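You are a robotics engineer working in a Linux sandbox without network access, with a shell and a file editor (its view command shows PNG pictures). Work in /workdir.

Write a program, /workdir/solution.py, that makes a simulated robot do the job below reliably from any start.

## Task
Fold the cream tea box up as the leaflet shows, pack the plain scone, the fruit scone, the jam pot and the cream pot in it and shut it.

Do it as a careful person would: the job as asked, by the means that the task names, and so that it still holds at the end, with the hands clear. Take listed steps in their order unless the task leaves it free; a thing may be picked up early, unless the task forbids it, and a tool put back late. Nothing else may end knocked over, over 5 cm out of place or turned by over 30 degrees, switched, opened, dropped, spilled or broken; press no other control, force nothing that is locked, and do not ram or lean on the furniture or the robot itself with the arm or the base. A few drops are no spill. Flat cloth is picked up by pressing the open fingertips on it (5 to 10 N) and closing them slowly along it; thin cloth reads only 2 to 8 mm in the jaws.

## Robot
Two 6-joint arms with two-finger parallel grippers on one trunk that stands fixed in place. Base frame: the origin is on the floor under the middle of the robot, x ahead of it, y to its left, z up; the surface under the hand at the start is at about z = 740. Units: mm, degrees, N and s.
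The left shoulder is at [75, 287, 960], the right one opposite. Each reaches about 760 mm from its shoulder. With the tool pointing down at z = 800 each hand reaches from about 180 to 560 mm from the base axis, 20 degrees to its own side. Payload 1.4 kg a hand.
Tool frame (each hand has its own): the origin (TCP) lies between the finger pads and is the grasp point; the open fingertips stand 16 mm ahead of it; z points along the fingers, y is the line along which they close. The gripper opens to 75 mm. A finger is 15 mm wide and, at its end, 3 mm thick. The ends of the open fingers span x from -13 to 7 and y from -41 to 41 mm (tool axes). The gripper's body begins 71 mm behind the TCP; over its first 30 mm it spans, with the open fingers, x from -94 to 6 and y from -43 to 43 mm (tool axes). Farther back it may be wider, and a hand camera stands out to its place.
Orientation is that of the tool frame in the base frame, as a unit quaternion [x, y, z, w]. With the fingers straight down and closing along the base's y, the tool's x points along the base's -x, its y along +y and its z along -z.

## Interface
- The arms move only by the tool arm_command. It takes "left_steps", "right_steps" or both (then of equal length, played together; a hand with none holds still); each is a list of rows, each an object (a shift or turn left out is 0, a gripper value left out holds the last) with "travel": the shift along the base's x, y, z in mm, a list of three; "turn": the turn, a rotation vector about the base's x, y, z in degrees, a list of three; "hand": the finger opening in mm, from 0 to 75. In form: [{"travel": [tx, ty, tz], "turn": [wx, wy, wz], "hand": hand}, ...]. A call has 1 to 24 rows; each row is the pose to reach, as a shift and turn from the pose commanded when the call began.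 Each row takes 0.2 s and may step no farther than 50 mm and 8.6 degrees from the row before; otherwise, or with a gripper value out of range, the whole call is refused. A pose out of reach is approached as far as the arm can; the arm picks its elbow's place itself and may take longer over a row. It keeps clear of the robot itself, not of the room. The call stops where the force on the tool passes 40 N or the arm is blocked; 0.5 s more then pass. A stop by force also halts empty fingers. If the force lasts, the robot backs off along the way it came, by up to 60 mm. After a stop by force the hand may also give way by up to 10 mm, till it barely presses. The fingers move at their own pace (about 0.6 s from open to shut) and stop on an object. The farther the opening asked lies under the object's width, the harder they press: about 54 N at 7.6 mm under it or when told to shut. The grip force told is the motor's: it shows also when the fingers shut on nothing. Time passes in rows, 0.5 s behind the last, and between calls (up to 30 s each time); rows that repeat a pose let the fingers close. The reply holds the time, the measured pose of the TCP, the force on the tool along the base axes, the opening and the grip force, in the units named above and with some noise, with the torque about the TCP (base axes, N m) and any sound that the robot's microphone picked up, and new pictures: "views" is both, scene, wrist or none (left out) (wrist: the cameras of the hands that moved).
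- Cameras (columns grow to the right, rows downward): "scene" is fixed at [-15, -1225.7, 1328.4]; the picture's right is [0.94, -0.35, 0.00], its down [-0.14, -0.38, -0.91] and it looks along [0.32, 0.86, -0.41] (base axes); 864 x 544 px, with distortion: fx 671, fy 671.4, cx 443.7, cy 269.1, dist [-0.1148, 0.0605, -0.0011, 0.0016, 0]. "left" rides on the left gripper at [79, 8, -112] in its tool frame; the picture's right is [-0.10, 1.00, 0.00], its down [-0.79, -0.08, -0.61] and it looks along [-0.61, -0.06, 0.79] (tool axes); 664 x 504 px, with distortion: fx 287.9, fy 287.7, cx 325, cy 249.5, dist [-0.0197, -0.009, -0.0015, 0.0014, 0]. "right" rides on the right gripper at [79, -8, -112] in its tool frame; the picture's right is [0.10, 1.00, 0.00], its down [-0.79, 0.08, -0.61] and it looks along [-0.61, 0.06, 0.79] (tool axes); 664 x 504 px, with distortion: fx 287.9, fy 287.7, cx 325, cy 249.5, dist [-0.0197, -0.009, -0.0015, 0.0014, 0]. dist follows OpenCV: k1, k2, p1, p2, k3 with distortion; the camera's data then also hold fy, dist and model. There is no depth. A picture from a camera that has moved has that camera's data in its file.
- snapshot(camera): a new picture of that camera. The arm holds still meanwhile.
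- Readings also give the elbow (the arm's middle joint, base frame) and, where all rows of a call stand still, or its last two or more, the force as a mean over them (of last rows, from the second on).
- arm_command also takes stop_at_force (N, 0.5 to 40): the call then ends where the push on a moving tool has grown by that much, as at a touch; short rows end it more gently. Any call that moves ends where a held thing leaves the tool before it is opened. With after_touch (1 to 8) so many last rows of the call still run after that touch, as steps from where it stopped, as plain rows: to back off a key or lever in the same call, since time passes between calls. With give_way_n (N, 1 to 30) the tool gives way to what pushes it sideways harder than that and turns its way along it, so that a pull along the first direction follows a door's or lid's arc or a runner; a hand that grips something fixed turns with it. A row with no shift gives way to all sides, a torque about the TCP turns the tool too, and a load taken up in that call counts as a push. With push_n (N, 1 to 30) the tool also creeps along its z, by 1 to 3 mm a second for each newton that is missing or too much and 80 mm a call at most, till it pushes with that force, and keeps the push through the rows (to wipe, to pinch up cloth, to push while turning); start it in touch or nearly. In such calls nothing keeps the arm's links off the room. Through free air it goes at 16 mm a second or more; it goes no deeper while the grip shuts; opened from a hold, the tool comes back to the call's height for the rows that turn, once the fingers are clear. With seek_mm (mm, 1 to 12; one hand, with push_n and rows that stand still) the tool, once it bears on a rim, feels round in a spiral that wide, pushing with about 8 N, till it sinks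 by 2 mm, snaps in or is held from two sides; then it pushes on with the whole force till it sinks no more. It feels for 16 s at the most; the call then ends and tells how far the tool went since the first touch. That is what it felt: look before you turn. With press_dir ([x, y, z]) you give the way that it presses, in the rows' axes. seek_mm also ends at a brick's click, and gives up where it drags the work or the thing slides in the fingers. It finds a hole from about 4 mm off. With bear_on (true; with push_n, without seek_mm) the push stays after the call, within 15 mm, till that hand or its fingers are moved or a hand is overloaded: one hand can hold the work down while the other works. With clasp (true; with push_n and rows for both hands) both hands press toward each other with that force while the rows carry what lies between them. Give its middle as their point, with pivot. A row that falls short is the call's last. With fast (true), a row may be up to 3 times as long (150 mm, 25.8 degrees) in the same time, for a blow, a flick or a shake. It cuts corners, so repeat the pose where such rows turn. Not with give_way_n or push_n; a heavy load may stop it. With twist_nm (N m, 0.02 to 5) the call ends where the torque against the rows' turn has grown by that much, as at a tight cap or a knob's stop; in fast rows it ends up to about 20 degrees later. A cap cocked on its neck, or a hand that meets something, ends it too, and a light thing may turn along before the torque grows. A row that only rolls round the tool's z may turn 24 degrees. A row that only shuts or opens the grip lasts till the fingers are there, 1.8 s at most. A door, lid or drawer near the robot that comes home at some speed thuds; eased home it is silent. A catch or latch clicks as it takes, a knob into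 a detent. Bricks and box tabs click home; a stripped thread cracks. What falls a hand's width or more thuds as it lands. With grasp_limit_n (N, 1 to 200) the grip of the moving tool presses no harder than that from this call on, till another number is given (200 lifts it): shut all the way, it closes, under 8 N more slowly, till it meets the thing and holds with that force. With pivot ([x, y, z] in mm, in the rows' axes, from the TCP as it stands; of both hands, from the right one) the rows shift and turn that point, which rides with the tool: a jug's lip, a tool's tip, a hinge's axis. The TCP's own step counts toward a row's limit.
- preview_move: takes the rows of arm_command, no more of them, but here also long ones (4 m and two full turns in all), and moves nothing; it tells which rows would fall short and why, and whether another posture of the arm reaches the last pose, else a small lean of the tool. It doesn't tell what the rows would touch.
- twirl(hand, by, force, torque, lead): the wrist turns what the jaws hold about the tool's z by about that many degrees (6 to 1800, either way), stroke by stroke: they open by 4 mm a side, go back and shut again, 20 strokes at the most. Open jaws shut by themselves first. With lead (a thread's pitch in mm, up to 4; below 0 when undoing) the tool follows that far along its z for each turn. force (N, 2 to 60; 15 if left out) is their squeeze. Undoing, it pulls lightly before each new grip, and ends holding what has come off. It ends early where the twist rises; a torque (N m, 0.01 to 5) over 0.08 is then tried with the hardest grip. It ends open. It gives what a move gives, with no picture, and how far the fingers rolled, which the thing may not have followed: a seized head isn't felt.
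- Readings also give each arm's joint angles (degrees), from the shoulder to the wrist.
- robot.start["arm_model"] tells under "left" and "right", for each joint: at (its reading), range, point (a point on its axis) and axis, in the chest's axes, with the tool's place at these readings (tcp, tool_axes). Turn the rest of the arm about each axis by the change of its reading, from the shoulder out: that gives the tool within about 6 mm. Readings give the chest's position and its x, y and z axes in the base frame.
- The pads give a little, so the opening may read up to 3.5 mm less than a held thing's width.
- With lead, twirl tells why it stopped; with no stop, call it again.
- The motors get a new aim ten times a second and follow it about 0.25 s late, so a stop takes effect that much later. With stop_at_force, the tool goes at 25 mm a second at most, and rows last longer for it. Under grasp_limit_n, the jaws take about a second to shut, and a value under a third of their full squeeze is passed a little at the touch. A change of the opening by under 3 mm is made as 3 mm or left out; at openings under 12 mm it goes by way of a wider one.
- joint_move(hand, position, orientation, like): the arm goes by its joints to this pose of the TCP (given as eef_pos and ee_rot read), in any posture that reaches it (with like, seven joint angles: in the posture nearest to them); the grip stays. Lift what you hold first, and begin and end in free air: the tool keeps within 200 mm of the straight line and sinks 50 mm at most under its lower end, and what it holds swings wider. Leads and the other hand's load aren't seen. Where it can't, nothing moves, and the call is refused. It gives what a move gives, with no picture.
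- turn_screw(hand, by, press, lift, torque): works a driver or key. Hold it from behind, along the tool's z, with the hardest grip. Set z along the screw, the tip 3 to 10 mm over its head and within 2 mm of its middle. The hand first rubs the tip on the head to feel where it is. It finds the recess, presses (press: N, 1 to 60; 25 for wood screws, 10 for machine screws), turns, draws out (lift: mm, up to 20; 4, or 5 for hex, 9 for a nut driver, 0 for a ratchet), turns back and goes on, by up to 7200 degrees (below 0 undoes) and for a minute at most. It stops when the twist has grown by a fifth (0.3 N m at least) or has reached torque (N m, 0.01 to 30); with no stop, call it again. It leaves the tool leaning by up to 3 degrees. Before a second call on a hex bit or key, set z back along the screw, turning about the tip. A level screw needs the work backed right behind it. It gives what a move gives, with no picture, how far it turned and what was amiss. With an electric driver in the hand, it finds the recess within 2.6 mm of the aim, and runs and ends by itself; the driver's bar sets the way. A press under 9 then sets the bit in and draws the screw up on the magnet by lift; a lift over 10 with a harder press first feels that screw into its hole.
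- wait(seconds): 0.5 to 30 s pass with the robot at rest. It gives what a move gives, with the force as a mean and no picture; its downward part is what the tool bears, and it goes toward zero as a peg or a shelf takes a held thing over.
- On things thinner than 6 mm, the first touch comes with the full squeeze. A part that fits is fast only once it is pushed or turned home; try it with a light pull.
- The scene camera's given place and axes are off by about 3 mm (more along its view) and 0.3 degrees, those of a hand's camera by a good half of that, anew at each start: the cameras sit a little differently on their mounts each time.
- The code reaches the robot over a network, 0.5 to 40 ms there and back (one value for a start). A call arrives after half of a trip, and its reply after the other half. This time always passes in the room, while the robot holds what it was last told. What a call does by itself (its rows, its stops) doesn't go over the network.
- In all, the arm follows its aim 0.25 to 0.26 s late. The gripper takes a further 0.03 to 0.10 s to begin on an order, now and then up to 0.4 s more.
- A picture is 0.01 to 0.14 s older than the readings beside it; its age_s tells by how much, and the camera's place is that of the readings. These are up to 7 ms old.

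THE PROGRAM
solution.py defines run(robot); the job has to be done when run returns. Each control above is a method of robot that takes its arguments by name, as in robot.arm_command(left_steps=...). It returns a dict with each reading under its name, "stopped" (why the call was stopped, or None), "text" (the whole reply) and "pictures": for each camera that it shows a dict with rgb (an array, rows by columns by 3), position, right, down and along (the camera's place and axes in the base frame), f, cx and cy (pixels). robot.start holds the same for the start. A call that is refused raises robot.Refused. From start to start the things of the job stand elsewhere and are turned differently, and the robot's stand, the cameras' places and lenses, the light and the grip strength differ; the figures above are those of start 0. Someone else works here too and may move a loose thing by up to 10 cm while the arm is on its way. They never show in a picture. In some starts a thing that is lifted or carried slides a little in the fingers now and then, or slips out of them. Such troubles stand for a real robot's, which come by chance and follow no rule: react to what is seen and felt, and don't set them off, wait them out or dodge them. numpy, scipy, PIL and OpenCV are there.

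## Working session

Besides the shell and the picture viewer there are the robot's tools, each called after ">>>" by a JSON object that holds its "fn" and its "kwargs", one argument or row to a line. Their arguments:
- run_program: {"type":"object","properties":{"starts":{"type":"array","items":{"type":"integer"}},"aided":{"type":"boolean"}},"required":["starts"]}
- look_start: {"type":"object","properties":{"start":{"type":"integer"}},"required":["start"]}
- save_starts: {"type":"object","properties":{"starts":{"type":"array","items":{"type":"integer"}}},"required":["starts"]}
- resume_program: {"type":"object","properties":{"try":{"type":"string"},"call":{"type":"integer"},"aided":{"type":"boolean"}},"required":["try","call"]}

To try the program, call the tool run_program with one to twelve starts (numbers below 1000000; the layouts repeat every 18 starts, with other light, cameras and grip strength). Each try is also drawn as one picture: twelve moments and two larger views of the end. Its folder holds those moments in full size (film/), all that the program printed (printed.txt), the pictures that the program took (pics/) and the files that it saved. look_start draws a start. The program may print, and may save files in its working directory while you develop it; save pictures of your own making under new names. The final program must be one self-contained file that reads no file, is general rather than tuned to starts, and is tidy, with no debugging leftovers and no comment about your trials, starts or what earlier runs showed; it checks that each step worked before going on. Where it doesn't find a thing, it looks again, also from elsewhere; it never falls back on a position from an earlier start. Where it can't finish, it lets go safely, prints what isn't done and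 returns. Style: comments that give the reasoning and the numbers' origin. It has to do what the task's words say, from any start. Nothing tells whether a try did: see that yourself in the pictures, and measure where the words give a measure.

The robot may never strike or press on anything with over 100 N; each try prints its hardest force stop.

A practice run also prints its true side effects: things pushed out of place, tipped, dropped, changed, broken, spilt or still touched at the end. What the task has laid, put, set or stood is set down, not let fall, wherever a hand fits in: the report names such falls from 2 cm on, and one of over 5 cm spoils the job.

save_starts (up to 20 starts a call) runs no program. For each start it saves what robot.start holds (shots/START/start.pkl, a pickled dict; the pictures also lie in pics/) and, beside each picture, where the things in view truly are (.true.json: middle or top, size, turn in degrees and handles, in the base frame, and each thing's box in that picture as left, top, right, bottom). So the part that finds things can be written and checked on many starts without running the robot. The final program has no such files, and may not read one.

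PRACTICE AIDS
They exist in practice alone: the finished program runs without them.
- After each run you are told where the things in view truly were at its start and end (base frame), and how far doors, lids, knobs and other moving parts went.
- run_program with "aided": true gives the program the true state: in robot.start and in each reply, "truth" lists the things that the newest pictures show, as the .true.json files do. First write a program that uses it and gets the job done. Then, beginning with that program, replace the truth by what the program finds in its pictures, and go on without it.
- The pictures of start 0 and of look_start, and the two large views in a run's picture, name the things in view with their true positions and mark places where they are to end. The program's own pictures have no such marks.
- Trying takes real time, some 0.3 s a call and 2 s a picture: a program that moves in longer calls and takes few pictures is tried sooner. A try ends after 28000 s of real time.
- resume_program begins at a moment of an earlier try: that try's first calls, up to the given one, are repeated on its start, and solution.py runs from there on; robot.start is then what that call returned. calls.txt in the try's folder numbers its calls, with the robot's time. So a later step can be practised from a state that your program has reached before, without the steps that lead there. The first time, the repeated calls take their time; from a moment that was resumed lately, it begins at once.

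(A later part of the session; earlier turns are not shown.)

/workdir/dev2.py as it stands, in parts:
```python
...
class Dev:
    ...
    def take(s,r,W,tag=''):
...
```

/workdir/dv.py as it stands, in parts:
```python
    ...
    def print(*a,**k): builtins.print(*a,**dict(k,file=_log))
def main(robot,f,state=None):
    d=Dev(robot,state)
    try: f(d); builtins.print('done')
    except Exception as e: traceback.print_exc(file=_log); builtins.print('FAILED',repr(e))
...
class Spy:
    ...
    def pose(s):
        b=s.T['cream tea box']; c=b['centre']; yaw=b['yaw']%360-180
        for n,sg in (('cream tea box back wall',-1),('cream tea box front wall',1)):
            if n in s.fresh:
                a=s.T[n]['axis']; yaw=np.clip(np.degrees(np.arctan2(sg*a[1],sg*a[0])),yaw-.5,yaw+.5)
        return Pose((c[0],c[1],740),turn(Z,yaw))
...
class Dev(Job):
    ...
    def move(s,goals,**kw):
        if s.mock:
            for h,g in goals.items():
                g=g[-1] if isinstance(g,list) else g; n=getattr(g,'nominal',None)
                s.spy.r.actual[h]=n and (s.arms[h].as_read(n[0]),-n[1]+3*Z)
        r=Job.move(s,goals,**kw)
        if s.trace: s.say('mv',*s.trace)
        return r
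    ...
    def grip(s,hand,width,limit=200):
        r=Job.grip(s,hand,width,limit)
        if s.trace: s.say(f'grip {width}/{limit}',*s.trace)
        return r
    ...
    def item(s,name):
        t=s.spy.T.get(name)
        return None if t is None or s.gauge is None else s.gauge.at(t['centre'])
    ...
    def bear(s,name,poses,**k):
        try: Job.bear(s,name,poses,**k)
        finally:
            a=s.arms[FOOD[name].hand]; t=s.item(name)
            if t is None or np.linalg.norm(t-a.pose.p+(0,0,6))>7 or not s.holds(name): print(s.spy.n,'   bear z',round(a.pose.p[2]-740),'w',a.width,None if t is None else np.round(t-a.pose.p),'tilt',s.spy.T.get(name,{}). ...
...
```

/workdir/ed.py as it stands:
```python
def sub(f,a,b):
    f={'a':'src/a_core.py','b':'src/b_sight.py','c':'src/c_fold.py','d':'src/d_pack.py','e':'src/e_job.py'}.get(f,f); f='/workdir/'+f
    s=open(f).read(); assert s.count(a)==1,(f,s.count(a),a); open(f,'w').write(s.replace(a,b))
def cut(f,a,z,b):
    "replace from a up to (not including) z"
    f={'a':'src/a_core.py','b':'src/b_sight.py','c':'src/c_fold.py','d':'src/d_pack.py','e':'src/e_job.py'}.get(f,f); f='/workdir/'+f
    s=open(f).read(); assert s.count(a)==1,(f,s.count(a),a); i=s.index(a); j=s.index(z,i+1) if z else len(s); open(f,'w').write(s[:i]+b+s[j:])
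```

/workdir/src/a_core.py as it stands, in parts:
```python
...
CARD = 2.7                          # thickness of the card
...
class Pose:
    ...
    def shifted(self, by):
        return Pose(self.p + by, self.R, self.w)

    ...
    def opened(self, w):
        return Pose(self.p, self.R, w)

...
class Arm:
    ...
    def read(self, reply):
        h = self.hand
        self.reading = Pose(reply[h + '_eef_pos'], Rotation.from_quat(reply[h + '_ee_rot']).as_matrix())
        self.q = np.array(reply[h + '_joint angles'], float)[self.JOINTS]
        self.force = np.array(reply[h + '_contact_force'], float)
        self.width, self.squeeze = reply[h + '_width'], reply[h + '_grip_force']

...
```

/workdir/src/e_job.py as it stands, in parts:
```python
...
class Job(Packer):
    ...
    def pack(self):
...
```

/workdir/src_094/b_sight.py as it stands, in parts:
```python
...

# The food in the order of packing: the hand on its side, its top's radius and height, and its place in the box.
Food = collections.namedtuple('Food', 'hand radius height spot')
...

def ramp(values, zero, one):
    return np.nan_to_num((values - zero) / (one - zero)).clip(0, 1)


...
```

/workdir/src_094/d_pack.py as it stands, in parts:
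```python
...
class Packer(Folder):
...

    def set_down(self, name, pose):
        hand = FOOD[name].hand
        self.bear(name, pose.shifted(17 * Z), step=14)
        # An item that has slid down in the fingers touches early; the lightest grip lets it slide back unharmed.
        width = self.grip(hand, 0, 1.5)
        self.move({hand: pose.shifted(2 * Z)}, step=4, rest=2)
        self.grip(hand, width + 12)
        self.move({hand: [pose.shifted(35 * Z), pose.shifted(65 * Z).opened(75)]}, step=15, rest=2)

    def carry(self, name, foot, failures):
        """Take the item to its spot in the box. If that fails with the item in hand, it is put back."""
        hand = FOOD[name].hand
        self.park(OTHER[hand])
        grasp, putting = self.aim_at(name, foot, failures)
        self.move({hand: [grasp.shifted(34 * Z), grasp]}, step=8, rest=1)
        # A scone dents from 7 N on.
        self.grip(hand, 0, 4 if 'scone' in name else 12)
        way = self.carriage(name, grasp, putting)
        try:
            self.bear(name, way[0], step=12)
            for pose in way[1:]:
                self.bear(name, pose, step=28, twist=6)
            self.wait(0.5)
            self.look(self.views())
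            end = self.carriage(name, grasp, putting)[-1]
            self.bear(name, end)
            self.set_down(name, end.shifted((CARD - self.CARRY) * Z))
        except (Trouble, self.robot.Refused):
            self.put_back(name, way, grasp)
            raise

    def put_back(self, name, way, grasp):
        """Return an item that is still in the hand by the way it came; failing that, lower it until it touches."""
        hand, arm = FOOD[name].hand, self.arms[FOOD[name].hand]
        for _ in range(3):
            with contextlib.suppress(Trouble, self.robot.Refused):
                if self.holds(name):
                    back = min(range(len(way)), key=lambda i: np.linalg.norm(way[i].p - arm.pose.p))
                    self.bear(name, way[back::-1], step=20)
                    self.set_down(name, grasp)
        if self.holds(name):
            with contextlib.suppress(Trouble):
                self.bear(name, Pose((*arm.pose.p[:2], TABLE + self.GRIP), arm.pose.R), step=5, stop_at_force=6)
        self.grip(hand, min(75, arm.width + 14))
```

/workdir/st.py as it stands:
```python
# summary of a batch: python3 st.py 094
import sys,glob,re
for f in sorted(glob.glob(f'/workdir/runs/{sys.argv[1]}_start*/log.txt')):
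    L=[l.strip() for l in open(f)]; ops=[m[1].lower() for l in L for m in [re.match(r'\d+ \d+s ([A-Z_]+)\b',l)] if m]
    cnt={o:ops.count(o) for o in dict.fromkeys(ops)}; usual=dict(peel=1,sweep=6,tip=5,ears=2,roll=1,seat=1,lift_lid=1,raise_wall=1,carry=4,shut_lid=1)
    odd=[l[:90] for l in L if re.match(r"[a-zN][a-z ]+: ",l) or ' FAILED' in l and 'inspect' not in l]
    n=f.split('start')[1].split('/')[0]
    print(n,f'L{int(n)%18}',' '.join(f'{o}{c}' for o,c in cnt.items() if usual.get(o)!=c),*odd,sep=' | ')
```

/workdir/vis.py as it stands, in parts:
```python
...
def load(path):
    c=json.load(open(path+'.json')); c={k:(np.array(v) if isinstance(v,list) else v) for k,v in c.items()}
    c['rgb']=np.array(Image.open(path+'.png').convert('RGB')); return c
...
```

```bash
cd /workdir; python3 st.py 095 | cut -c1-400; python3 lg.py 095_start188 400 | cut -c1-3500; echo; grep -n -B6 -A8 "passed its limit" runs/095_start183/log.txt | cut -c1-220
```

```text
182 | L2 | slide1 haul3 nudge1
183 | L3 | slide1 tip6 nudge1 roll2 haul1 | fold the flap: stopped in row 10 (left hand): the force on the tool passed its limit at 48
184 | L4 | slide1 sweep7 haul4 nudge1 roll3 carry5 | pack the cream pot: stopped in row 5 (right hand): the held thing left the tool; the comma
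185 | L5 | slide1 nudge1 haul1
186 | L6 | slide1 nudge1 haul1
187 | L7 | slide6 haul2 nudge1
188 | L8 | slide1 tip6 haul4 nudge1 | start the front wall: stopped in row 7 (right hand): the force on the tool passed its limi
189 | L9 | slide2 nudge1 haul3
191 | L11 | slide2 haul4 nudge1
192 | L12 | slide2 nudge1 roll2 haul2
195 | L15 | slide1 nudge1 haul1
196 | L16 | slide1 haul4 nudge1
400 a [52 79] (392,19) -3.6 BW=2/-6 LID=-3/2 FL=15/18 | held BW=-5 LID=4 FL=99 | 412 i [92 87] (393,18) -3.6 BW=1/1~ LID=-2/4 FL=57/57 | 412 LIFT_LID | 416 a [68 87] (393,18) -3.7 LID=-1/4 | held BW=55~ | 431 i [92 93] (391,17) -3.6 RBE=88/88 BW=20/20~ LID=-2/-1 | 431 RAISE_WALL | 435 a [89 71] (392,17) -3.6 BW=19/11~ LID=-2/9~ | held BW=91~ LID=17 | 447 i [90 94] box[391.4 16 ] -3.6 BW=46/44~ LID=2/5 | 452 see plain [523 333 745] 0.91 | 452 CARRY plain scone 0 | 456 see plain [527 334 745] 0.97 | 458 see plain [527 335 745] 0.97 | 461 bear z 77 w 43.6 [8 1 -6] tilt 0 | 465 carry [49 89] (391,17) -3.5 LID=3/9~ | 472 see plain [428 50 743] 0.86 | 475 see fruit None 0.21 | 478 see fruit [611 318 745] 0.72 | 481 see fruit [614 316 745] 0.74 | 484 see fruit [616 318 745] 0.95 | 484 CARRY fruit scone 0 | 488 see fruit [616 319 745] 0.97 | 490 see fruit [616 320 745] 0.97 | 494 bear z 80 w 39.3 [4 -2 -15] tilt 2 | 497 carry [78 91] (391,17) -3.4 LID=3/9~ | 498 bear z 79 w 39.3 [5 -2 -14] tilt 2 | 499 bear z 40 w 39.3 [5 -1 -15] tilt 2 | 504 see fruit [364 52 743] 0.94 | 509 see jam p [588 -467 745] 0.69 | 509 CARRY jam pot 0 | 513 see jam p [592 -467 745] 0.90 | 515 see jam p [591 -468 745] 0.89 | 518 bear z 77 w 38.9 [9 -3 -6] tilt 0 | 519 bear z 77 w 38.9 [11 1 -9] tilt 1 | 520 bear z 219 w 38.9 [11 1 -7] tilt 1 | 521 bear z 220 w 38.9 [7 3 -9] tilt 1 | 522 bear z 79 w 38.9 [8 2 -10] tilt 1 | 525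 carry [82 74] (391,17) -3.4 BW=43/43 LID=5/5? LW=87/90 | 526 bear z 77 w 38.9 [8 2 -9] tilt 1 | 527 bear z 39 w 38.9 [9 1 -10] tilt 1 | 532 see jam p [432 -17 743] 0.88 | 535 see cream [507 -497 745] 0.58 | 538 see cream [503 -496 745] 0.62 | 538 CARRY cream pot 0 | 542 see cream [506 -499 745] 0.98 | 544 see cream [506 -499 745] 0.94 | 547 bear z 76 w 46.9 [9 -2 -5] tilt 0 | 548 bear z 77 w 46.9 [10 1 -7] tilt 1 | 549 bear z 219 w 46.9 [9 1 -5] tilt 1 | 551 bear z 78 w 46.9 [7 1 -9] tilt 1 | 554 carry [81 77] (392,17) -3.4 LW=91/90? | 555 bear z 78 w 46.9 [7 1 -9] tilt 1 | 556 bear z 38 w 46.9 [7 -0 -9] tilt 1 | 561 see cream [366 -12 743] 0.98 | 565 i [86 93] (391,16) -3.5 BW=46/44~ LID=2/5 | 565 SHUT_LID | held BW=87 LID=95 FL=84 | 585 i [86 81] (392,20) -3.5 LBE=92/89? BW=87/87 LID=92/95 FL=85/84 | The box is folded, packed and shut. | END (392,20) -3.5 RS=90/90 LS=90/90? RFE=90/90 LFE=90/90? RBE=89/89 LBE=92/89? FW=89/89 WT=88/89 IW=91/90 BW=87/87 LID=92/95 FL=85/84 RW=87/88 LW=92/90?

68-      held LW=152 F [ 1.8 -1.  24.6] [4.8 0.4 6.2]
69-354 631s    inspect  [92 90] box[394.8  66.8] -2.9 err[ 1.2 -2.5] 0.1 LW=90/91
70-354 631s TIP left -1 -30 38
71-358 635s    approach  [89 81] box[394.1  67.1] -2.8 err[ 0.4 -2.3] 0.1
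72-   ! 363 arm_command ['stopped in row 6 (left hand): the held thing left the tool; the commanded pose is now the measured one']
73-      held F [-1.2  1.1 -0.3] [ 2.  -1.3 26. ]
74:   ! 367 arm_command ['stops so far: 1, the hardest at 48 N', 'stopped in row 10 (left hand): the force on the tool passed its limit at 48 N (the readings are from after the stop); the commanded pose is now the measur
75:fold the flap: stopped in row 10 (left hand): the force on the tool passed its limit at 48 N (the readings are from after the stop); the commanded pose is now the measured one
76-   ! 368 arm_command ['stops so far: 1, the hardest at 48 N']
77-   ! 369 arm_command ['stops so far: 1, the hardest at 48 N']
78-   ! 370 arm_command ['stops so far: 1, the hardest at 48 N']
79-   ! 372 arm_command ['stops so far: 1, the hardest at 48 N']
80-374 668s    inspect  [86 91] box[396.3  67.6] -2.7 err[ 4.6 -1.6] -0.3 RS=90/92
81-374 668s TIP left -1 -30 38
82-374 668s HAUL [377.  80.]
83-   ! 376 arm_command ['stops so far: 1, the hardest at 48 N']
```

```bash
cd /workdir && python3 - <<'E'
import glob,re
for r in sorted(glob.glob('runs/09[2-5]_*')):
    t=open(r+'/log.txt').read(); out=[]
    for part in t.split('CARRY ')[1:]:
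        b=re.findall(r'bear z (\d+) w (\S+) \[ *(\S+) +(\S+) +(\S+?) *\] tilt (\d+)',part)
        if b and (min(float(x[4]) for x in b)<-11 or 'left the tool' in part): out.append(part[:5]+' '+' '.join(f'z{x[0]}w{x[1]}d{x[4]}t{x[5]}' for x in b)+(' LEFT' if 'left the tool' in part else ''))
    if out: print(r[5:8],r[-3:],*out,sep='\n    ')
E
sed -n '/CARRY cream/,/SHUT/p' runs/095_start184/log.txt | cut -c1-200
```

```text
092
    153
    plain z79w39.5d-16.t0 z82w39.5d-16.t1 z82w39.5d-17.t1 z38w39.5d-16.t1 z27w34.2d-9.t0
092
    168
    plain z79w38.2d-17.t1 z79w38.1d-18.t0 z79w38.1d-18.t0 z37w38.0d-19.t0
093
    153
    plain z79w39.5d-15.t1 z83w39.5d-16.t1 z82w39.5d-16.t1 z41w39.5d-15.t1
094
    176
    jam p z79w38.8d-6.t0 z79w38.8d-7.t1 z224w38.8d-7.t1 z222w38.8d-14.t2 z81w38.8d-8.t1 z40w38.8d-7.t1
095
    184
    cream z80w23.9d-61.t0 LEFT
095
    188
    fruit z80w39.3d-15.t2 z79w39.3d-14.t2 z40w39.3d-15.t2
095
    189
    plain z78w41.7d-58.t0 z80w41.7d-60.t0 z81w41.7d-61.t0 z42w41.7d-22.t0
    fruit z80w41.3d-62.t0 z79w41.3d-61.t0 z79w41.3d-61.t0 z39w41.3d-21.t0
095
    192
    cream z79w47.1d-7.t0 z80w47.1d-8.t1 z222w47.1d-8.t1 z223w47.1d-12.t1 z81w47.1d-12.t1 z80w47.1d-12.t1 z40w47.1d-12.t1
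602 1003s CARRY cream pot 0
606 1006s  see cream [ 568. -427.  745.] 0.97 err[-9.4 -1.6] z745  
608 1008s  see cream [ 568. -426.  745.] 0.98 err[-10.   -1.2] z745  
   ! 611 arm_command ['stopped in row 5 (right hand): the held thing left the tool; the commanded pose is now the measured one']
611    bear z 80 w 23.9 [  4.  -4. -61.] tilt 0 
pack the cream pot: stopped in row 5 (right hand): the held thing left the tool; the commanded pose is now the measured one
615 1020s  see cream [ 559. -435.  745.] 0.91 err[-13.7  -4. ] z745  
615 1020s CARRY cream pot 1
620 1023s  see cream [ 561. -433.  745.] 0.99 err[-11.5  -2.1] z745  
622 1025s  see cream [ 560. -432.  745.] 0.97 err[-12.8  -1.5] z745  
625    bear z 79 w 46.8 [12.  0. -7.] tilt 0 
626    bear z 79 w 46.8 [11.  2. -8.] tilt 0 
627    bear z 221 w 46.8 [12.  2. -6.] tilt 0 
628    bear z 224 w 46.8 [  6.   5. -10.] tilt 1 
629    bear z 81 w 46.8 [  6.   2. -10.] tilt 1 
632 1041s    carry  [81 78] box[398.3  35.5] -5.1 err[ 0.2 -2.8] -0.5 LW=99/96?
633    bear z 81 w 46.8 [  6.   3. -10.] tilt 1 
634    bear z 41 w 46.8 [  6.   2. -10.] tilt 1 
639 1049s  see cream [372.   7. 743.] 0.98 err[ 0.9 -0.9] z743  
643 1052s    inspect  [91 95] box[398.5  34.6] -5.1 err[ 0.4 -3.7] -0.6 BW=46/43~ LID=2/6
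643 1052s SHUT_LID
```

```bash
cd /workdir && python3 - <<'E'
import pickle
d=pickle.load(open('runs/095_start188/ck_0565.pkl','rb')); print(d['T']['fruit scone']); print(d['T']['plain scone'])
d=pickle.load(open('runs/095_start188/look_0497.pkl','rb')); print(d['T']['fruit scone'],d['reply']['text'])
E
sed -n '486,505p' runs/095_start188/calls.txt | tr '\n' ';'
cat > solution.py <<'E'
def run(robot):
    exec(open("/workdir/dv.py").read(),globals())
    def f(d):
        g=d.note
        def note(r):
            g(r); a=d.arms['left']; t=d.item('fruit scone')
            if d.spy.n>488: print('    #',d.spy.n,'z',round(a.pose.p[2]-740,1),'cmd',round(a.aim.p[2]-740,1),'F',a.force,'w',a.width,'sq',a.squeeze,None if t is None else np.round(t-a.pose.p,1),d.spy.T['fruit scone'].get('foot_top_z'),'fruit scone' in d.spy.fresh)
            return r
        d.note=note
        global FOOD
        FOOD={k:v for k,v in FOOD.items() if 'scone' in k}
        d.pack()
    main(robot,f,'095_start188')
E
```

```text
{'name': 'fruit scone', 'centre': [370.0, 56.0, 758.0], 'size': [50.0, 49.0, 30.0], 'yaw': 168.0, 'tilt': 0, 'foot_top_z': [743.0, 773.0]}
{'name': 'plain scone', 'centre': [435.0, 54.0, 758.0], 'size': [50.0, 49.0, 30.0], 'yaw': 128.0, 'tilt': 0, 'foot_top_z': [743.0, 773.0]}
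{'name': 'fruit scone', 'centre': [371.0, 55.0, 805.0], 'size': [50.0, 49.0, 30.0], 'yaw': 168.0, 'tilt': 2, 'foot_top_z': [789.0, 821.0]} clock: 838.7
left_eef_pos: [368.7, 63.8, 815.9]
left_ee_rot: [0.331, 0.926, -0.072, 0.17]
left_contact_force: [-0.6, -0.1, -0.3]
left_mean force: [0.39, -0.34, -0.53]
left_torque: [0.03, 0.01, -0.05]
left_width: 39.3
left_grip_force: 6.7
left_joint angles: [36.8, 25.7, 0.0, 112.3, 20.9, 87.9, -2.2]
left_elbow: [168.0, 218.9, 1197.9]
right_eef_pos: [342.3, -286.4, 976.6]
right_ee_rot: [-0.126, 0.991, -0.015, 0.044]
right_contact_force: [-0.1, -0.3, 1.2]
right_mean force: [-0.18, 0.16, 0.13]
right_torque: [0.0, -0.04, -0.03]
right_width: 74.9
right_grip_force: 0.0
right_joint angles: [5.2, 7.0, 0.0, 97.4, 70.6, 91.6, -9.4]
right_elbow: [112.1, -294.9, 1222.0]
chest position: [0.0, -0.0, 960.1]
chest axes: [[1.0, 0.0, 0.0], [0.0, 1.0, 0.0], [0.0, 0.0, 1.0]]
stops so far: 1, the hardest at 46 N
486 823.3 s preview_move;487 826.4 s arm_command;488 826.4 s snapshot;489 828.1 s arm_command;490 828.1 s snapshot;491 830.2 s arm_command;492 832.9 s arm_command;493 834.4 s arm_command;494 837.7 s arm_command;495 838.7 s wait;496 838.7 s snapshot;497 838.7 s snapshot;498 839.6 s arm_command;499 840.7 s arm_command;500 842.2 s arm_command;501 843.9 s arm_command;502 845.0 s arm_command;503 847.2 s arm_command;504 847.2 s snapshot;505 847.3 s preview_move;
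```

>>> {"fn": "resume_program", "kwargs": {
  "try": "095_start188",
  "call": 447,
  "aided": true
}}

```text
start 188: the program ran to its end; ended at 844 s after 57 calls; force stops 1, the hardest at 46 N; side effects: ct fruit broken; picture: runs/096_start188/film.png
truly, at the start (base frame, mm): cream tea box middle [409.0, -40.0, 741.0], turned 176.0 degrees; plain scone middle [533.0, 341.0, 760.0], turned 171.0 degrees; cream tea box inside top [409.0, -42.0, 743.0], turned 176.0 degrees; fruit scone middle [622.0, 327.0, 760.0], turned -149.0 degrees; jam pot middle [615.0, -461.0, 760.0], turned 111.0 degrees; cream pot middle [531.0, -493.0, 759.0], turned 111.0 degrees; cream tea box lid flap middle [389.0, -357.0, 741.0], turned to 0.0 degrees (shut 90.0, open 0.0); cream tea box right lid wing middle [299.0, -253.0, 741.0], turned to 0.0 degrees (shut 90.0, open 0.0); cream tea box lid middle [395.0, -256.0, 741.0], turned to -0.0 degrees (shut 90.0, open 0.0); scone tray middle [578.0, 334.0, 745.0], turned -99.0 degrees; cream tea box inner wall middle [420.0, 119.0, 741.0], turned to 0.0 degrees (shut 90.0, open 0.0); cream tea box left lid wing middle [491.0, -265.0, 741.0], turned to 0.0 degrees (shut 90.0, open 0.0); cream tea box right front ear middle [311.0, 79.0, 741.0], turned to -0.0 degrees (shut 90.0, open 0.0); preserves tray middle [573.0, -477.0, 745.0], turned 111.0 degrees; cream tea box right back ear middle [297.0, -143.0, 741.0], turned to 0.0 degrees (shut 90.0, open 0.0); cream tea box wall top middle [418.0, 95.0, 741.0], turned to -0.0 degrees (shut 90.0, open 0.0)
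truly, at the end (base frame, mm): cream tea box middle [398.0, 23.0, 741.0], turned 177.0 degrees; plain scone middle [435.0, 54.0, 758.0], turned 129.0 degrees; cream tea box inside top [398.0, 21.0, 743.0], turned 177.0 degrees; fruit scone middle [370.0, 58.0, 758.0], turned 168.0 degrees; jam pot middle [615.0, -461.0, 760.0], turned 111.0 degrees; cream pot middle [531.0, -493.0, 759.0], turned 111.0 degrees; cream tea box wall top middle [402.0, 109.0, 785.0], turned to 89.0 degrees (shut 90.0, open 0.0); cream tea box right front ear middle [345.0, 112.0, 763.0], turned to 89.5 degrees (shut 90.0, open 0.0); cream tea box inner wall middle [402.0, 105.0, 763.0], turned to 90.0 degrees (shut 90.0, open 0.0); cream tea box right side middle [314.0, 27.0, 763.0], turned to 89.1 degrees (shut 90.0, open 0.0); cream tea box front wall middle [402.0, 112.0, 763.0], turned to 89.3 degrees (shut 90.0, open 0.0); cream tea box lid flap middle [388.0, -205.0, 912.0], turned to 57.0 degrees (shut 90.0, open 0.0); cream tea box left side middle [482.0, 19.0, 763.0], turned to 89.9 degrees (shut 90.0, open 0.0); cream tea box right back ear middle [335.0, -61.0, 763.0], turned to 87.8 degrees (shut 90.0, open 0.0); cream tea box back wall middle [394.0, -82.0, 756.0], turned to 42.9 degrees (shut 90.0, open 0.0); cream tea box left back ear middle [454.0, -64.0, 763.0], turned to 93.5 degrees (shut 90.0, open 0.0)
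truly, parts that move: cream tea box lid flap turns from 90 (shut) to 0 (open) degrees: 0 at the start, 0 to 98.9 on the way, 57 at the end; cream tea box right lid wing turns from 90 (shut) to 0 (open) degrees: 0 at the start, 0 to 146.2 on the way, 86 at the end; cream tea box lid turns from 90 (shut) to 0 (open) degrees: -0 at the start, -8.8 to 17.1 on the way, 5.2 at the end; cream tea box inner wall turns from 90 (shut) to 0 (open) degrees: 0 at the start, 0 to 110.4 on the way, 90 at the end; cream tea box left lid wing turns from 90 (shut) to 0 (open) degrees: 0 at the start, 0 to 152.2 on the way, 90.3 at the end; cream tea box right front ear turns from 90 (shut) to 0 (open) degrees: -0 at the start, -29.3 to 140.4 on the way, 89.5 at the end; cream tea box right back ear turns from 90 (shut) to 0 (open) degrees: 0 at the start, -29.3 to 148.3 on the way, 87.8 at the end; cream tea box wall top turns from 90 (shut) to 0 (open) degrees: -0 at the start, -0.3 to 97.5 on the way, 89 at the end
done
```

```bash
cd /workdir && grep "#\|see" runs/096_start188/log.txt | cut -c1-200
```

```text
452 787s  see plain [524. 333. 745.] 0.92 err[-9.6 -1.1] z745  
456 790s  see plain [528. 334. 745.] 0.97 err[-6.2 -0.4] z745  
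458 792s  see plain [527. 335. 745.] 0.97 err[-6.8  1.1] z745  
472 809s  see plain [428.  50. 743.] 0.87 err[-3.2  1.1] z743  
475 812s  see fruit None 0.20   
478 814s  see fruit [611. 318. 745.] 0.72 err[-11.7  -0.2] z745  
481 816s  see fruit [614. 316. 745.] 0.73 err[-8.2 -2.1] z745  
484 819s  see fruit [616. 317. 745.] 0.95 err[-6.7 -1.3] z745  
488 822s  see fruit [617. 318. 745.] 0.97 err[-5.5 -0.2] z745  
    # 489 z 64.7 cmd 90.3 F [-0.9  0.6  1.1] w 74.9 sq 0.1 [  3.8  -0.9 -44.7] [745.0, 775.0] True
490 824s  see fruit [617. 320. 745.] 0.97 err[-5.9  1.4] z745  
    # 491 z 26.6 cmd 63.4 F [-0.7 -0.2  1. ] w 74.9 sq 0.0 [ 4.5 -2.5 -6.6] [745.0, 775.0] True
    # 492 z 25.2 cmd 25.3 F [ 2.4 -0.9 -0.2] w 42.2 sq 2.9 [ 4.9 -1.7 -5.2] [745.0, 775.0] True
    # 493 z 77.9 cmd 25.2 F [ 5.7  0.5 -2.3] w 42.2 sq 3.5 [ 4.6 -0.7 -5.9] [797.0, 827.0] True
    # 494 z 78.9 cmd 82.8 F [ 1.9 -0.7 -1. ] w 39.3 sq 6.3 [ 2.9 -1.5 -7.9] [795.0, 826.0] True
    # 495 z 78.9 cmd 80.3 F [ 1.9 -1.9 -1.6] w 39.3 sq 6.9 [ 2.9 -1.5 -7.9] [795.0, 826.0] True
    # 498 z 79.4 cmd 80.3 F [ 2.9 -1.6 -2. ] w 39.3 sq 6.6 [ 3.8 -1.5 -8.4] [795.0, 827.0] True
    # 499 z 39.5 cmd 80.6 F [-3.3  2.2  1. ] w 39.3 sq 6.7 [ 4.  -0.3 -7.5] [756.0, 787.0] True
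    # 500 z 38.9 cmd 40.0 F [-1.9  1.2  0. ] w 34.0 sq 5.6 [ 4.4  0.4 -9.9] [754.0, 785.0] True
    # 501 z 26.2 cmd 40.2 F [-0.8 -0.2  6.7] w 32.3 sq 7.1 [ 4.5  0.2 -8.2] [743.0, 773.0] True
    # 502 z 24.4 cmd 25.0 F [-0.9  0.6 -1. ] w 46.2 sq 0.0 [ 4.7  0.7 -6.4] [743.0, 773.0] True
    # 503 z 87.1 cmd 24.5 F [ 0.3  0.  -1.8] w 74.9 sq 0.0 [  4.2  -0.8 -69.1] [743.0, 773.0] True
504 844s  see fruit [363.  54. 743.] 0.85 err[-2.6 -0.4] z743  
```

```bash
cd /workdir && python3 - <<'E'
exec(open('/workdir/ed.py').read())
cut('d','    def set_down(self','    def carry(self','''    def take(self, name):
        hand = FOOD[name].hand
        if 'scone' in name:
            # A scone dents from 7 N on. Jaws that are told to shut would bite deeper each time that it slides.
            self.grip(hand, self.grip(hand, 0, 3) - 1, 3)
        else:
            self.grip(hand, 0, 12)

    def set_down(self, name, pose):
        hand = FOOD[name].hand
        self.bear(name, pose.shifted(17 * Z), step=14)
        # An item that has slid down in the fingers touches early; the lightest grip lets it slide back unharmed.
        width = self.arms[hand].width if 'scone' in name else self.grip(hand, 0, 1.5)
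        self.move({hand: pose.shifted(2 * Z)}, step=4, rest=2)
        self.grip(hand, width + 12)
        self.move({hand: [pose.shifted(35 * Z), pose.shifted(65 * Z).opened(75)]}, step=15, rest=2)

''')
sub('d','''        # A scone dents from 7 N on.
        self.grip(hand, 0, 4 if 'scone' in name else 12)
''','''        self.take(name)
''')
E
cat > sc.sh <<'E'
#!/bin/bash
cat > /workdir/solution.py <<F
def run(robot):
    exec(open("/workdir/dv.py").read(),globals())
    def f(d):
        g=d.note; cur=[None]; c=d.carry
        def carry(name,*a):
            cur[0]=name
            try: c(name,*a)
            finally: cur[0]=None
        d.carry=carry
        def note(r):
            g(r)
            if cur[0]:
                a=d.arms[FOOD[cur[0]].hand]; t=d.spy.T[cur[0]]
                if a.width<60: print('    #',d.spy.n,'z',round(a.pose.p[2]-740,1),'Fz',a.force[2],'w',a.width,'sq',a.squeeze,'foot',round(t['foot_top_z'][0]-a.pose.p[2]),'h',t['foot_top_z'][1]-t['foot_top_z'][0],'' if cur[0] in d.spy.fresh else 'stale')
            return r
        d.note=note
        global FOOD
        FOOD={k:v for k,v in FOOD.items() if '${2:-scone}' in k}
        d.pack()
    main(robot,f,'$1')
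F
E
chmod +x sc.sh; ./sc.sh 095_start188
```

```text
(no output)
```

>>> {"fn": "resume_program", "kwargs": {
  "try": "095_start188",
  "call": 447,
  "aided": true
}}

```text
start 188: the program ran to its end; ended at 843 s after 57 calls; force stops 0; side effects: none; picture: runs/097_start188/film.png
truly, at the start (base frame, mm): cream tea box middle [409.0, -40.0, 741.0], turned 176.0 degrees; plain scone middle [533.0, 341.0, 760.0], turned 171.0 degrees; cream tea box inside top [409.0, -42.0, 743.0], turned 176.0 degrees; fruit scone middle [622.0, 327.0, 760.0], turned -149.0 degrees; jam pot middle [615.0, -461.0, 760.0], turned 111.0 degrees; cream pot middle [531.0, -493.0, 759.0], turned 111.0 degrees; cream tea box lid flap middle [389.0, -357.0, 741.0], turned to 0.0 degrees (shut 90.0, open 0.0); cream tea box right lid wing middle [299.0, -253.0, 741.0], turned to 0.0 degrees (shut 90.0, open 0.0); cream tea box lid middle [395.0, -256.0, 741.0], turned to -0.0 degrees (shut 90.0, open 0.0); scone tray middle [578.0, 334.0, 745.0], turned -99.0 degrees; cream tea box inner wall middle [420.0, 119.0, 741.0], turned to 0.0 degrees (shut 90.0, open 0.0); cream tea box left lid wing middle [491.0, -265.0, 741.0], turned to 0.0 degrees (shut 90.0, open 0.0); cream tea box right front ear middle [311.0, 79.0, 741.0], turned to -0.0 degrees (shut 90.0, open 0.0); preserves tray middle [573.0, -477.0, 745.0], turned 111.0 degrees; cream tea box right back ear middle [297.0, -143.0, 741.0], turned to 0.0 degrees (shut 90.0, open 0.0); cream tea box wall top middle [418.0, 95.0, 741.0], turned to -0.0 degrees (shut 90.0, open 0.0)
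truly, at the end (base frame, mm): cream tea box middle [398.0, 23.0, 741.0], turned 177.0 degrees; plain scone middle [434.0, 54.0, 758.0], turned 128.0 degrees; cream tea box inside top [398.0, 21.0, 743.0], turned 177.0 degrees; fruit scone middle [368.0, 57.0, 758.0], turned 170.0 degrees; jam pot middle [615.0, -461.0, 760.0], turned 111.0 degrees; cream pot middle [531.0, -493.0, 759.0], turned 111.0 degrees; cream tea box wall top middle [402.0, 109.0, 785.0], turned to 89.0 degrees (shut 90.0, open 0.0); cream tea box right front ear middle [345.0, 112.0, 763.0], turned to 89.5 degrees (shut 90.0, open 0.0); cream tea box inner wall middle [402.0, 105.0, 763.0], turned to 90.0 degrees (shut 90.0, open 0.0); cream tea box right side middle [314.0, 27.0, 763.0], turned to 89.1 degrees (shut 90.0, open 0.0); cream tea box front wall middle [402.0, 112.0, 763.0], turned to 89.3 degrees (shut 90.0, open 0.0); cream tea box lid flap middle [388.0, -205.0, 912.0], turned to 57.0 degrees (shut 90.0, open 0.0); cream tea box left side middle [482.0, 19.0, 763.0], turned to 89.9 degrees (shut 90.0, open 0.0); cream tea box right back ear middle [335.0, -61.0, 763.0], turned to 87.8 degrees (shut 90.0, open 0.0); cream tea box back wall middle [394.0, -82.0, 756.0], turned to 42.9 degrees (shut 90.0, open 0.0); cream tea box left back ear middle [454.0, -64.0, 763.0], turned to 93.5 degrees (shut 90.0, open 0.0)
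truly, parts that move: cream tea box lid flap turns from 90 (shut) to 0 (open) degrees: 0 at the start, 0 to 57 on the way, 57 at the end; cream tea box right lid wing turns from 90 (shut) to 0 (open) degrees: 0 at the start, 0 to 86 on the way, 86 at the end; cream tea box lid turns from 90 (shut) to 0 (open) degrees: -0 at the start, -0 to 5.2 on the way, 5.2 at the end; cream tea box inner wall turns from 90 (shut) to 0 (open) degrees: 0 at the start, 0 to 90 on the way, 90 at the end; cream tea box left lid wing turns from 90 (shut) to 0 (open) degrees: 0 at the start, 0 to 90.3 on the way, 90.3 at the end; cream tea box right front ear turns from 90 (shut) to 0 (open) degrees: -0 at the start, -0 to 89.5 on the way, 89.5 at the end; cream tea box right back ear turns from 90 (shut) to 0 (open) degrees: 0 at the start, 0 to 87.8 on the way, 87.8 at the end; cream tea box wall top turns from 90 (shut) to 0 (open) degrees: -0 at the start, -0 to 89 on the way, 89 at the end
done
```

```bash
cd /workdir && grep "#\|CARRY\|pack" $(ls -d runs/* | tail -1)/log.txt | cut -c1-200; grep -n "RAISE_WALL" -A4 runs/092_start168/log.txt runs/092_start153/log.txt | grep inspect | cut -c1-80
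```

```text
452 787s CARRY plain scone 0
    # 460 z 25.8 Fz 0.4 w 43.6 sq 2.8 foot -21 h 30.0 
    # 461 z 25.8 Fz 1.0 w 43.6 sq 2.4 foot -21 h 30.0 
    # 462 z 78.3 Fz -1.3 w 43.6 sq 2.8 foot -21 h 30.0 
    # 463 z 78.1 Fz -0.7 w 43.6 sq 2.9 foot -22 h 31.0 
    # 464 z 78.0 Fz 0.2 w 43.6 sq 3.0 foot -22 h 31.0 
    # 467 z 78.3 Fz -0.5 w 43.6 sq 2.9 foot -22 h 30.0 
    # 468 z 39.8 Fz 0.3 w 43.6 sq 3.0 foot -22 h 30.0 
    # 469 z 25.4 Fz 0.4 w 43.6 sq 2.8 foot -22 h 31.0 
    # 470 z 25.0 Fz 0.5 w 55.4 sq 0.0 foot -22 h 30.0 
484 819s CARRY fruit scone 0
    # 492 z 25.9 Fz -0.5 w 43.2 sq 2.8 foot -21 h 31.0 
    # 493 z 25.8 Fz 1.1 w 43.2 sq 2.6 foot -21 h 31.0 
    # 494 z 76.9 Fz -2.0 w 43.2 sq 2.4 foot -22 h 31.0 
    # 495 z 79.7 Fz -0.1 w 43.2 sq 2.2 foot -24 h 31.0 
    # 496 z 79.7 Fz -0.5 w 43.2 sq 2.8 foot -24 h 31.0 
    # 499 z 79.7 Fz -0.5 w 43.2 sq 2.5 foot -24 h 31.0 
    # 500 z 40.2 Fz 0.8 w 43.2 sq 2.5 foot -23 h 31.0 
    # 501 z 25.5 Fz 2.6 w 43.2 sq 2.4 foot -22 h 30.0 
    # 502 z 25.0 Fz 1.8 w 55.1 sq 0.1 foot -22 h 30.0 
runs/092_start168/log.txt-112-500 922s    inspect  [90 95] box[372.2  39.1] -0.5
runs/092_start153/log.txt-91-411 731s    inspect  [90 91] box[392.9  91.6] -4.0 
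```

```bash
cd /workdir && ./sc.sh 092_start168 plain
```

```text
(no output)
```

>>> {"fn": "resume_program", "kwargs": {
  "try": "092_start168",
  "call": 500,
  "aided": true
}}

```text
start 168: the program ran to its end; ended at 992 s after 69 calls; force stops 0; side effects: plain scone was let fall 4 cm into its place; picture: runs/098_start168/film.png
truly, at the start (base frame, mm): cream tea box middle [392.0, 103.0, 741.0], turned 156.0 degrees; plain scone middle [343.0, 360.0, 760.0], turned -109.0 degrees; cream tea box inside top [391.0, 101.0, 743.0], turned 156.0 degrees; fruit scone middle [372.0, 445.0, 760.0], turned -69.0 degrees; jam pot middle [427.0, -396.0, 760.0], turned -71.0 degrees; cream pot middle [512.0, -366.0, 759.0], turned -71.0 degrees; cream tea box right side middle [295.0, 145.0, 741.0], turned to 0.0 degrees (shut 90.0, open 0.0); cream tea box right front ear middle [340.0, 248.0, 741.0], turned to -0.0 degrees (shut 90.0, open 0.0); cream tea box front wall middle [436.0, 204.0, 741.0], turned to -0.0 degrees (shut 90.0, open 0.0); cream tea box wall top middle [446.0, 227.0, 741.0], turned to -0.0 degrees (shut 90.0, open 0.0); cream tea box inner wall middle [456.0, 249.0, 741.0], turned to 0.0 degrees (shut 90.0, open 0.0); cream tea box right back ear middle [251.0, 44.0, 741.0], turned to 0.0 degrees (shut 90.0, open 0.0); cream tea box left side middle [489.0, 60.0, 741.0], turned to 0.0 degrees (shut 90.0, open 0.0); cream tea box back wall middle [348.0, 1.0, 741.0], turned to -0.0 degrees (shut 90.0, open 0.0); cream tea box left front ear middle [534.0, 164.0, 741.0], turned to -0.0 degrees (shut 90.0, open 0.0); preserves tray middle [469.0, -381.0, 745.0], turned -71.0 degrees
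truly, at the end (base frame, mm): cream tea box middle [384.0, 41.0, 741.0], turned 180.0 degrees; plain scone middle [418.0, 72.0, 758.0], turned -164.0 degrees; cream tea box inside top [384.0, 39.0, 743.0], turned 180.0 degrees; fruit scone middle [372.0, 445.0, 760.0], turned -69.0 degrees; jam pot middle [427.0, -396.0, 760.0], turned -71.0 degrees; cream pot middle [512.0, -366.0, 759.0], turned -71.0 degrees; cream tea box wall top middle [384.0, 127.0, 785.0], turned to 88.8 degrees (shut 90.0, open 0.0); cream tea box inner wall middle [384.0, 123.0, 763.0], turned to 90.3 degrees (shut 90.0, open 0.0); cream tea box left side middle [468.0, 40.0, 763.0], turned to 90.4 degrees (shut 90.0, open 0.0); cream tea box front wall middle [384.0, 130.0, 763.0], turned to 89.3 degrees (shut 90.0, open 0.0); cream tea box right front ear middle [327.0, 126.0, 763.0], turned to 89.5 degrees (shut 90.0, open 0.0); cream tea box lid flap middle [384.0, -187.0, 913.0], turned to 58.8 degrees (shut 90.0, open 0.0); cream tea box left back ear middle [443.0, -44.0, 763.0], turned to 94.1 degrees (shut 90.0, open 0.0); cream tea box right side middle [300.0, 41.0, 763.0], turned to 89.3 degrees (shut 90.0, open 0.0); cream tea box back wall middle [384.0, -65.0, 756.0], turned to 42.6 degrees (shut 90.0, open 0.0); cream tea box right back ear middle [324.0, -46.0, 763.0], turned to 87.8 degrees (shut 90.0, open 0.0)
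truly, parts that move: cream tea box right side turns from 90 (shut) to 0 (open) degrees: 0 at the start, 0 to 146.3 on the way, 89.3 at the end; cream tea box right front ear turns from 90 (shut) to 0 (open) degrees: -0 at the start, -27.9 to 137.5 on the way, 89.5 at the end; cream tea box front wall turns from 90 (shut) to 0 (open) degrees: -0 at the start, -0.1 to 90 on the way, 89.3 at the end; cream tea box wall top turns from 90 (shut) to 0 (open) degrees: -0 at the start, -0 to 97.6 on the way, 88.8 at the end; cream tea box inner wall turns from 90 (shut) to 0 (open) degrees: 0 at the start, 0 to 111.2 on the way, 90.3 at the end; cream tea box right back ear turns from 90 (shut) to 0 (open) degrees: 0 at the start, -27.9 to 148.3 on the way, 87.8 at the end; cream tea box left side turns from 90 (shut) to 0 (open) degrees: 0 at the start, 0 to 146 on the way, 90.4 at the end; cream tea box back wall turns from 90 (shut) to 0 (open) degrees: -0 at the start, -24.5 to 43 on the way, 42.6 at the end
done
```

```bash
cd /workdir && grep "#\|CARRY\|pack" $(ls -d runs/* | tail -1)/log.txt | cut -c1-200; ./sc.sh 092_start153 plain
```

```text
505 927s CARRY plain scone 0
    # 513 z 24.6 Fz 0.4 w 44.6 sq 2.2 foot -20 h 30.0 
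    # 514 z 24.6 Fz 0.0 w 44.6 sq 2.3 foot -20 h 30.0 
    # 515 z 79.0 Fz -1.5 w 44.6 sq 2.1 foot -20 h 30.0 
    # 516 z 79.9 Fz -1.2 w 43.3 sq 0.0 foot -77 h 30.0 
    # 517 z 79.9 Fz 0.6 w 57.3 sq 0.0 foot -77 h 30.0 
pack the plain scone: stopped in row 12 (left hand): the held thing left the tool; the commanded pose is now the measured one
526 950s CARRY plain scone 1
    # 535 z 23.0 Fz 1.9 w 45.4 sq 7.8 foot -20 h 30.0 
    # 536 z 23.0 Fz -1.0 w 44.9 sq 1.4 foot -20 h 30.0 
    # 537 z 58.4 Fz -1.8 w 44.9 sq 0.1 foot -55 h 30.0 
    # 538 z 58.0 Fz -1.6 w 58.8 sq 0.0 foot -55 h 30.0 
pack the plain scone: stopped in row 4 (left hand): the held thing left the tool; the commanded pose is now the measured one
547 970s CARRY plain scone 2
    # 557 z 23.3 Fz 0.2 w 40.6 sq 3.6 foot -20 h 30.0 
    # 558 z 23.3 Fz 1.1 w 40.4 sq 3.3 foot -20 h 30.0 
    # 559 z 79.3 Fz -1.5 w 40.4 sq 3.3 foot -25 h 32.0 
    # 560 z 79.3 Fz -2.0 w 40.4 sq 3.0 foot -25 h 32.0 
    # 561 z 79.2 Fz -0.2 w 40.4 sq 3.8 foot -25 h 32.0 
    # 564 z 79.2 Fz -0.3 w 40.4 sq 3.3 foot -25 h 32.0 
    # 565 z 41.0 Fz -0.5 w 40.4 sq 3.4 foot -25 h 33.0 
    # 566 z 25.8 Fz 2.2 w 40.4 sq 3.9 foot -23 h 30.0 
    # 567 z 24.6 Fz 0.0 w 52.4 sq 0.0 foot -22 h 30.0 
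```

>>> {"fn": "resume_program", "kwargs": {
  "try": "092_start153",
  "call": 411,
  "aided": true
}}

```text
start 153: the program ran to its end; ended at 759 s after 25 calls; force stops 0; side effects: none; picture: runs/099_start153/film.png
truly, at the start (base frame, mm): cream tea box middle [409.0, 116.0, 741.0], turned 175.0 degrees; plain scone middle [465.0, 470.0, 760.0], turned 155.0 degrees; cream tea box inside top [409.0, 114.0, 743.0], turned 175.0 degrees; fruit scone middle [546.0, 432.0, 760.0], turned -165.0 degrees; jam pot middle [369.0, -310.0, 760.0], turned -121.0 degrees; cream pot middle [446.0, -356.0, 759.0], turned -121.0 degrees; cream tea box right lid wing middle [294.0, -94.0, 741.0], turned to 0.0 degrees (shut 90.0, open 0.0); cream tea box right back ear middle [294.0, 15.0, 741.0], turned to 0.0 degrees (shut 90.0, open 0.0); cream tea box right front ear middle [314.0, 237.0, 741.0], turned to -0.0 degrees (shut 90.0, open 0.0); cream tea box lid middle [390.0, -100.0, 741.0], turned to 0.0 degrees (shut 90.0, open 0.0); cream tea box back wall middle [399.0, 5.0, 741.0], turned to -0.0 degrees (shut 90.0, open 0.0); cream tea box front wall middle [419.0, 226.0, 741.0], turned to -0.0 degrees (shut 90.0, open 0.0); cream tea box wall top middle [421.0, 251.0, 741.0], turned to 0.0 degrees (shut 90.0, open 0.0); cream tea box right side middle [304.0, 125.0, 741.0], turned to 0.0 degrees (shut 90.0, open 0.0); cream tea box inner wall middle [423.0, 275.0, 741.0], turned to 0.0 degrees (shut 90.0, open 0.0); cream tea box lid flap middle [381.0, -201.0, 741.0], turned to 0.0 degrees (shut 90.0, open 0.0)
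truly, at the end (base frame, mm): cream tea box middle [392.0, 99.0, 741.0], turned 177.0 degrees; plain scone middle [429.0, 128.0, 758.0], turned 94.0 degrees; cream tea box inside top [392.0, 98.0, 743.0], turned 177.0 degrees; fruit scone middle [546.0, 432.0, 760.0], turned -165.0 degrees; jam pot middle [374.0, -364.0, 760.0], turned -108.0 degrees; cream pot middle [460.0, -392.0, 759.0], turned -108.0 degrees; cream tea box wall top middle [397.0, 185.0, 785.0], turned to 89.1 degrees (shut 90.0, open 0.0); cream tea box inner wall middle [397.0, 181.0, 763.0], turned to 90.0 degrees (shut 90.0, open 0.0); cream tea box left side middle [476.0, 95.0, 763.0], turned to 90.2 degrees (shut 90.0, open 0.0); cream tea box front wall middle [397.0, 188.0, 763.0], turned to 89.3 degrees (shut 90.0, open 0.0); cream tea box right front ear middle [340.0, 188.0, 763.0], turned to 89.5 degrees (shut 90.0, open 0.0); cream tea box left back ear middle [447.0, 12.0, 763.0], turned to 94.0 degrees (shut 90.0, open 0.0); cream tea box right side middle [308.0, 104.0, 763.0], turned to 89.4 degrees (shut 90.0, open 0.0); cream tea box back wall middle [387.0, -6.0, 756.0], turned to 43.0 degrees (shut 90.0, open 0.0); cream tea box right back ear middle [328.0, 16.0, 763.0], turned to 87.7 degrees (shut 90.0, open 0.0); cream tea box lid flap middle [380.0, -127.0, 913.0], turned to 59.5 degrees (shut 90.0, open 0.0)
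truly, parts that move: cream tea box right lid wing turns from 90 (shut) to 0 (open) degrees: 0 at the start, 0 to 90 on the way, 90 at the end; cream tea box right back ear turns from 90 (shut) to 0 (open) degrees: 0 at the start, 0 to 87.7 on the way, 87.7 at the end; cream tea box right front ear turns from 90 (shut) to 0 (open) degrees: -0 at the start, -0 to 89.5 on the way, 89.5 at the end; cream tea box lid turns from 90 (shut) to 0 (open) degrees: 0 at the start, 0 to 5.6 on the way, 5.6 at the end; cream tea box back wall turns from 90 (shut) to 0 (open) degrees: -0 at the start, -0 to 43 on the way, 43 at the end; cream tea box front wall turns from 90 (shut) to 0 (open) degrees: -0 at the start, -0 to 89.3 on the way, 89.3 at the end; cream tea box wall top turns from 90 (shut) to 0 (open) degrees: 0 at the start, 0 to 89.1 on the way, 89.1 at the end; cream tea box right side turns from 90 (shut) to 0 (open) degrees: 0 at the start, 0 to 89.4 on the way, 89.4 at the end
done
```

```bash
cd /workdir && grep "#\|CARRY\|pack" $(ls -d runs/* | tail -1)/log.txt | cut -c1-200
```

```text
416 736s CARRY plain scone 0
    # 424 z 25.2 Fz -0.5 w 43.7 sq 3.0 foot -20 h 30.0 
    # 425 z 25.2 Fz 1.5 w 43.4 sq 2.8 foot -20 h 30.0 
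    # 426 z 78.1 Fz -1.7 w 43.4 sq 2.3 foot -20 h 30.0 
    # 427 z 81.2 Fz 0.8 w 43.4 sq 2.7 foot -21 h 31.0 
    # 428 z 81.3 Fz -0.4 w 43.4 sq 2.3 foot -21 h 31.0 
    # 431 z 81.5 Fz -1.8 w 43.4 sq 2.6 foot -21 h 31.0 
    # 432 z 40.6 Fz 0.9 w 43.4 sq 2.5 foot -22 h 31.0 
    # 433 z 25.4 Fz 0.2 w 43.4 sq 2.3 foot -21 h 31.0 
    # 434 z 25.0 Fz -0.4 w 55.4 sq 0.0 foot -22 h 30.0 
```

```bash
cd /workdir && python3 - <<'E'
exec(open('/workdir/ed.py').read())
cut('d','    def take(self','    def carry(self','''    def set_down(self, name, pose, width):
        """Set an item down that was `width` wide in the jaws when it was taken."""
        food = FOOD[name]
        self.bear(name, pose.shifted(17 * Z), step=14)
        # If it has slid down, the jaws have followed, and it touches early: at their first width it can slide back.
        self.grip(food.hand, width - 0.5, food.squeeze)
        self.move({food.hand: pose.shifted(2 * Z)}, step=4, rest=2)
        self.grip(food.hand, width + 12)
        self.move({food.hand: [pose.shifted(35 * Z), pose.shifted(65 * Z).opened(75)]}, step=15, rest=2)

''')
sub('d','''        self.take(name)
''','''        width = self.grip(hand, 0, FOOD[name].squeeze)
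''')
sub('d','end.shifted((CARD - self.CARRY) * Z))','end.shifted((CARD - self.CARRY) * Z), width)')
sub('d','self.put_back(name, way, grasp)','self.put_back(name, way, grasp, width)')
sub('d','def put_back(self, name, way, grasp):','def put_back(self, name, way, grasp, width):')
sub('d','self.set_down(name, grasp)','self.set_down(name, grasp, width)')
cut('b','# The food in the order','def ramp','''# The food in the order of packing: the hand on its side, its top's radius and height, its place in the box and the
# squeeze that it gets. A scone dents from 7 N on, and jaws that catch it again after a slide overshoot by 3 N.
Food = collections.namedtuple('Food', 'hand radius height spot squeeze')
FOOD = {'plain scone': Food('left', 23, 26, (33, 33), 3), 'fruit scone': Food('left', 23, 26, (-33, 33), 3),
        'jam pot': Food('right', 20, 30, (33, -33), 12), 'cream pot': Food('right', 24, 28, (-33, -33), 12)}


''')
E
./sc.sh 092_start168 ' '
```

```text
(no output)
```

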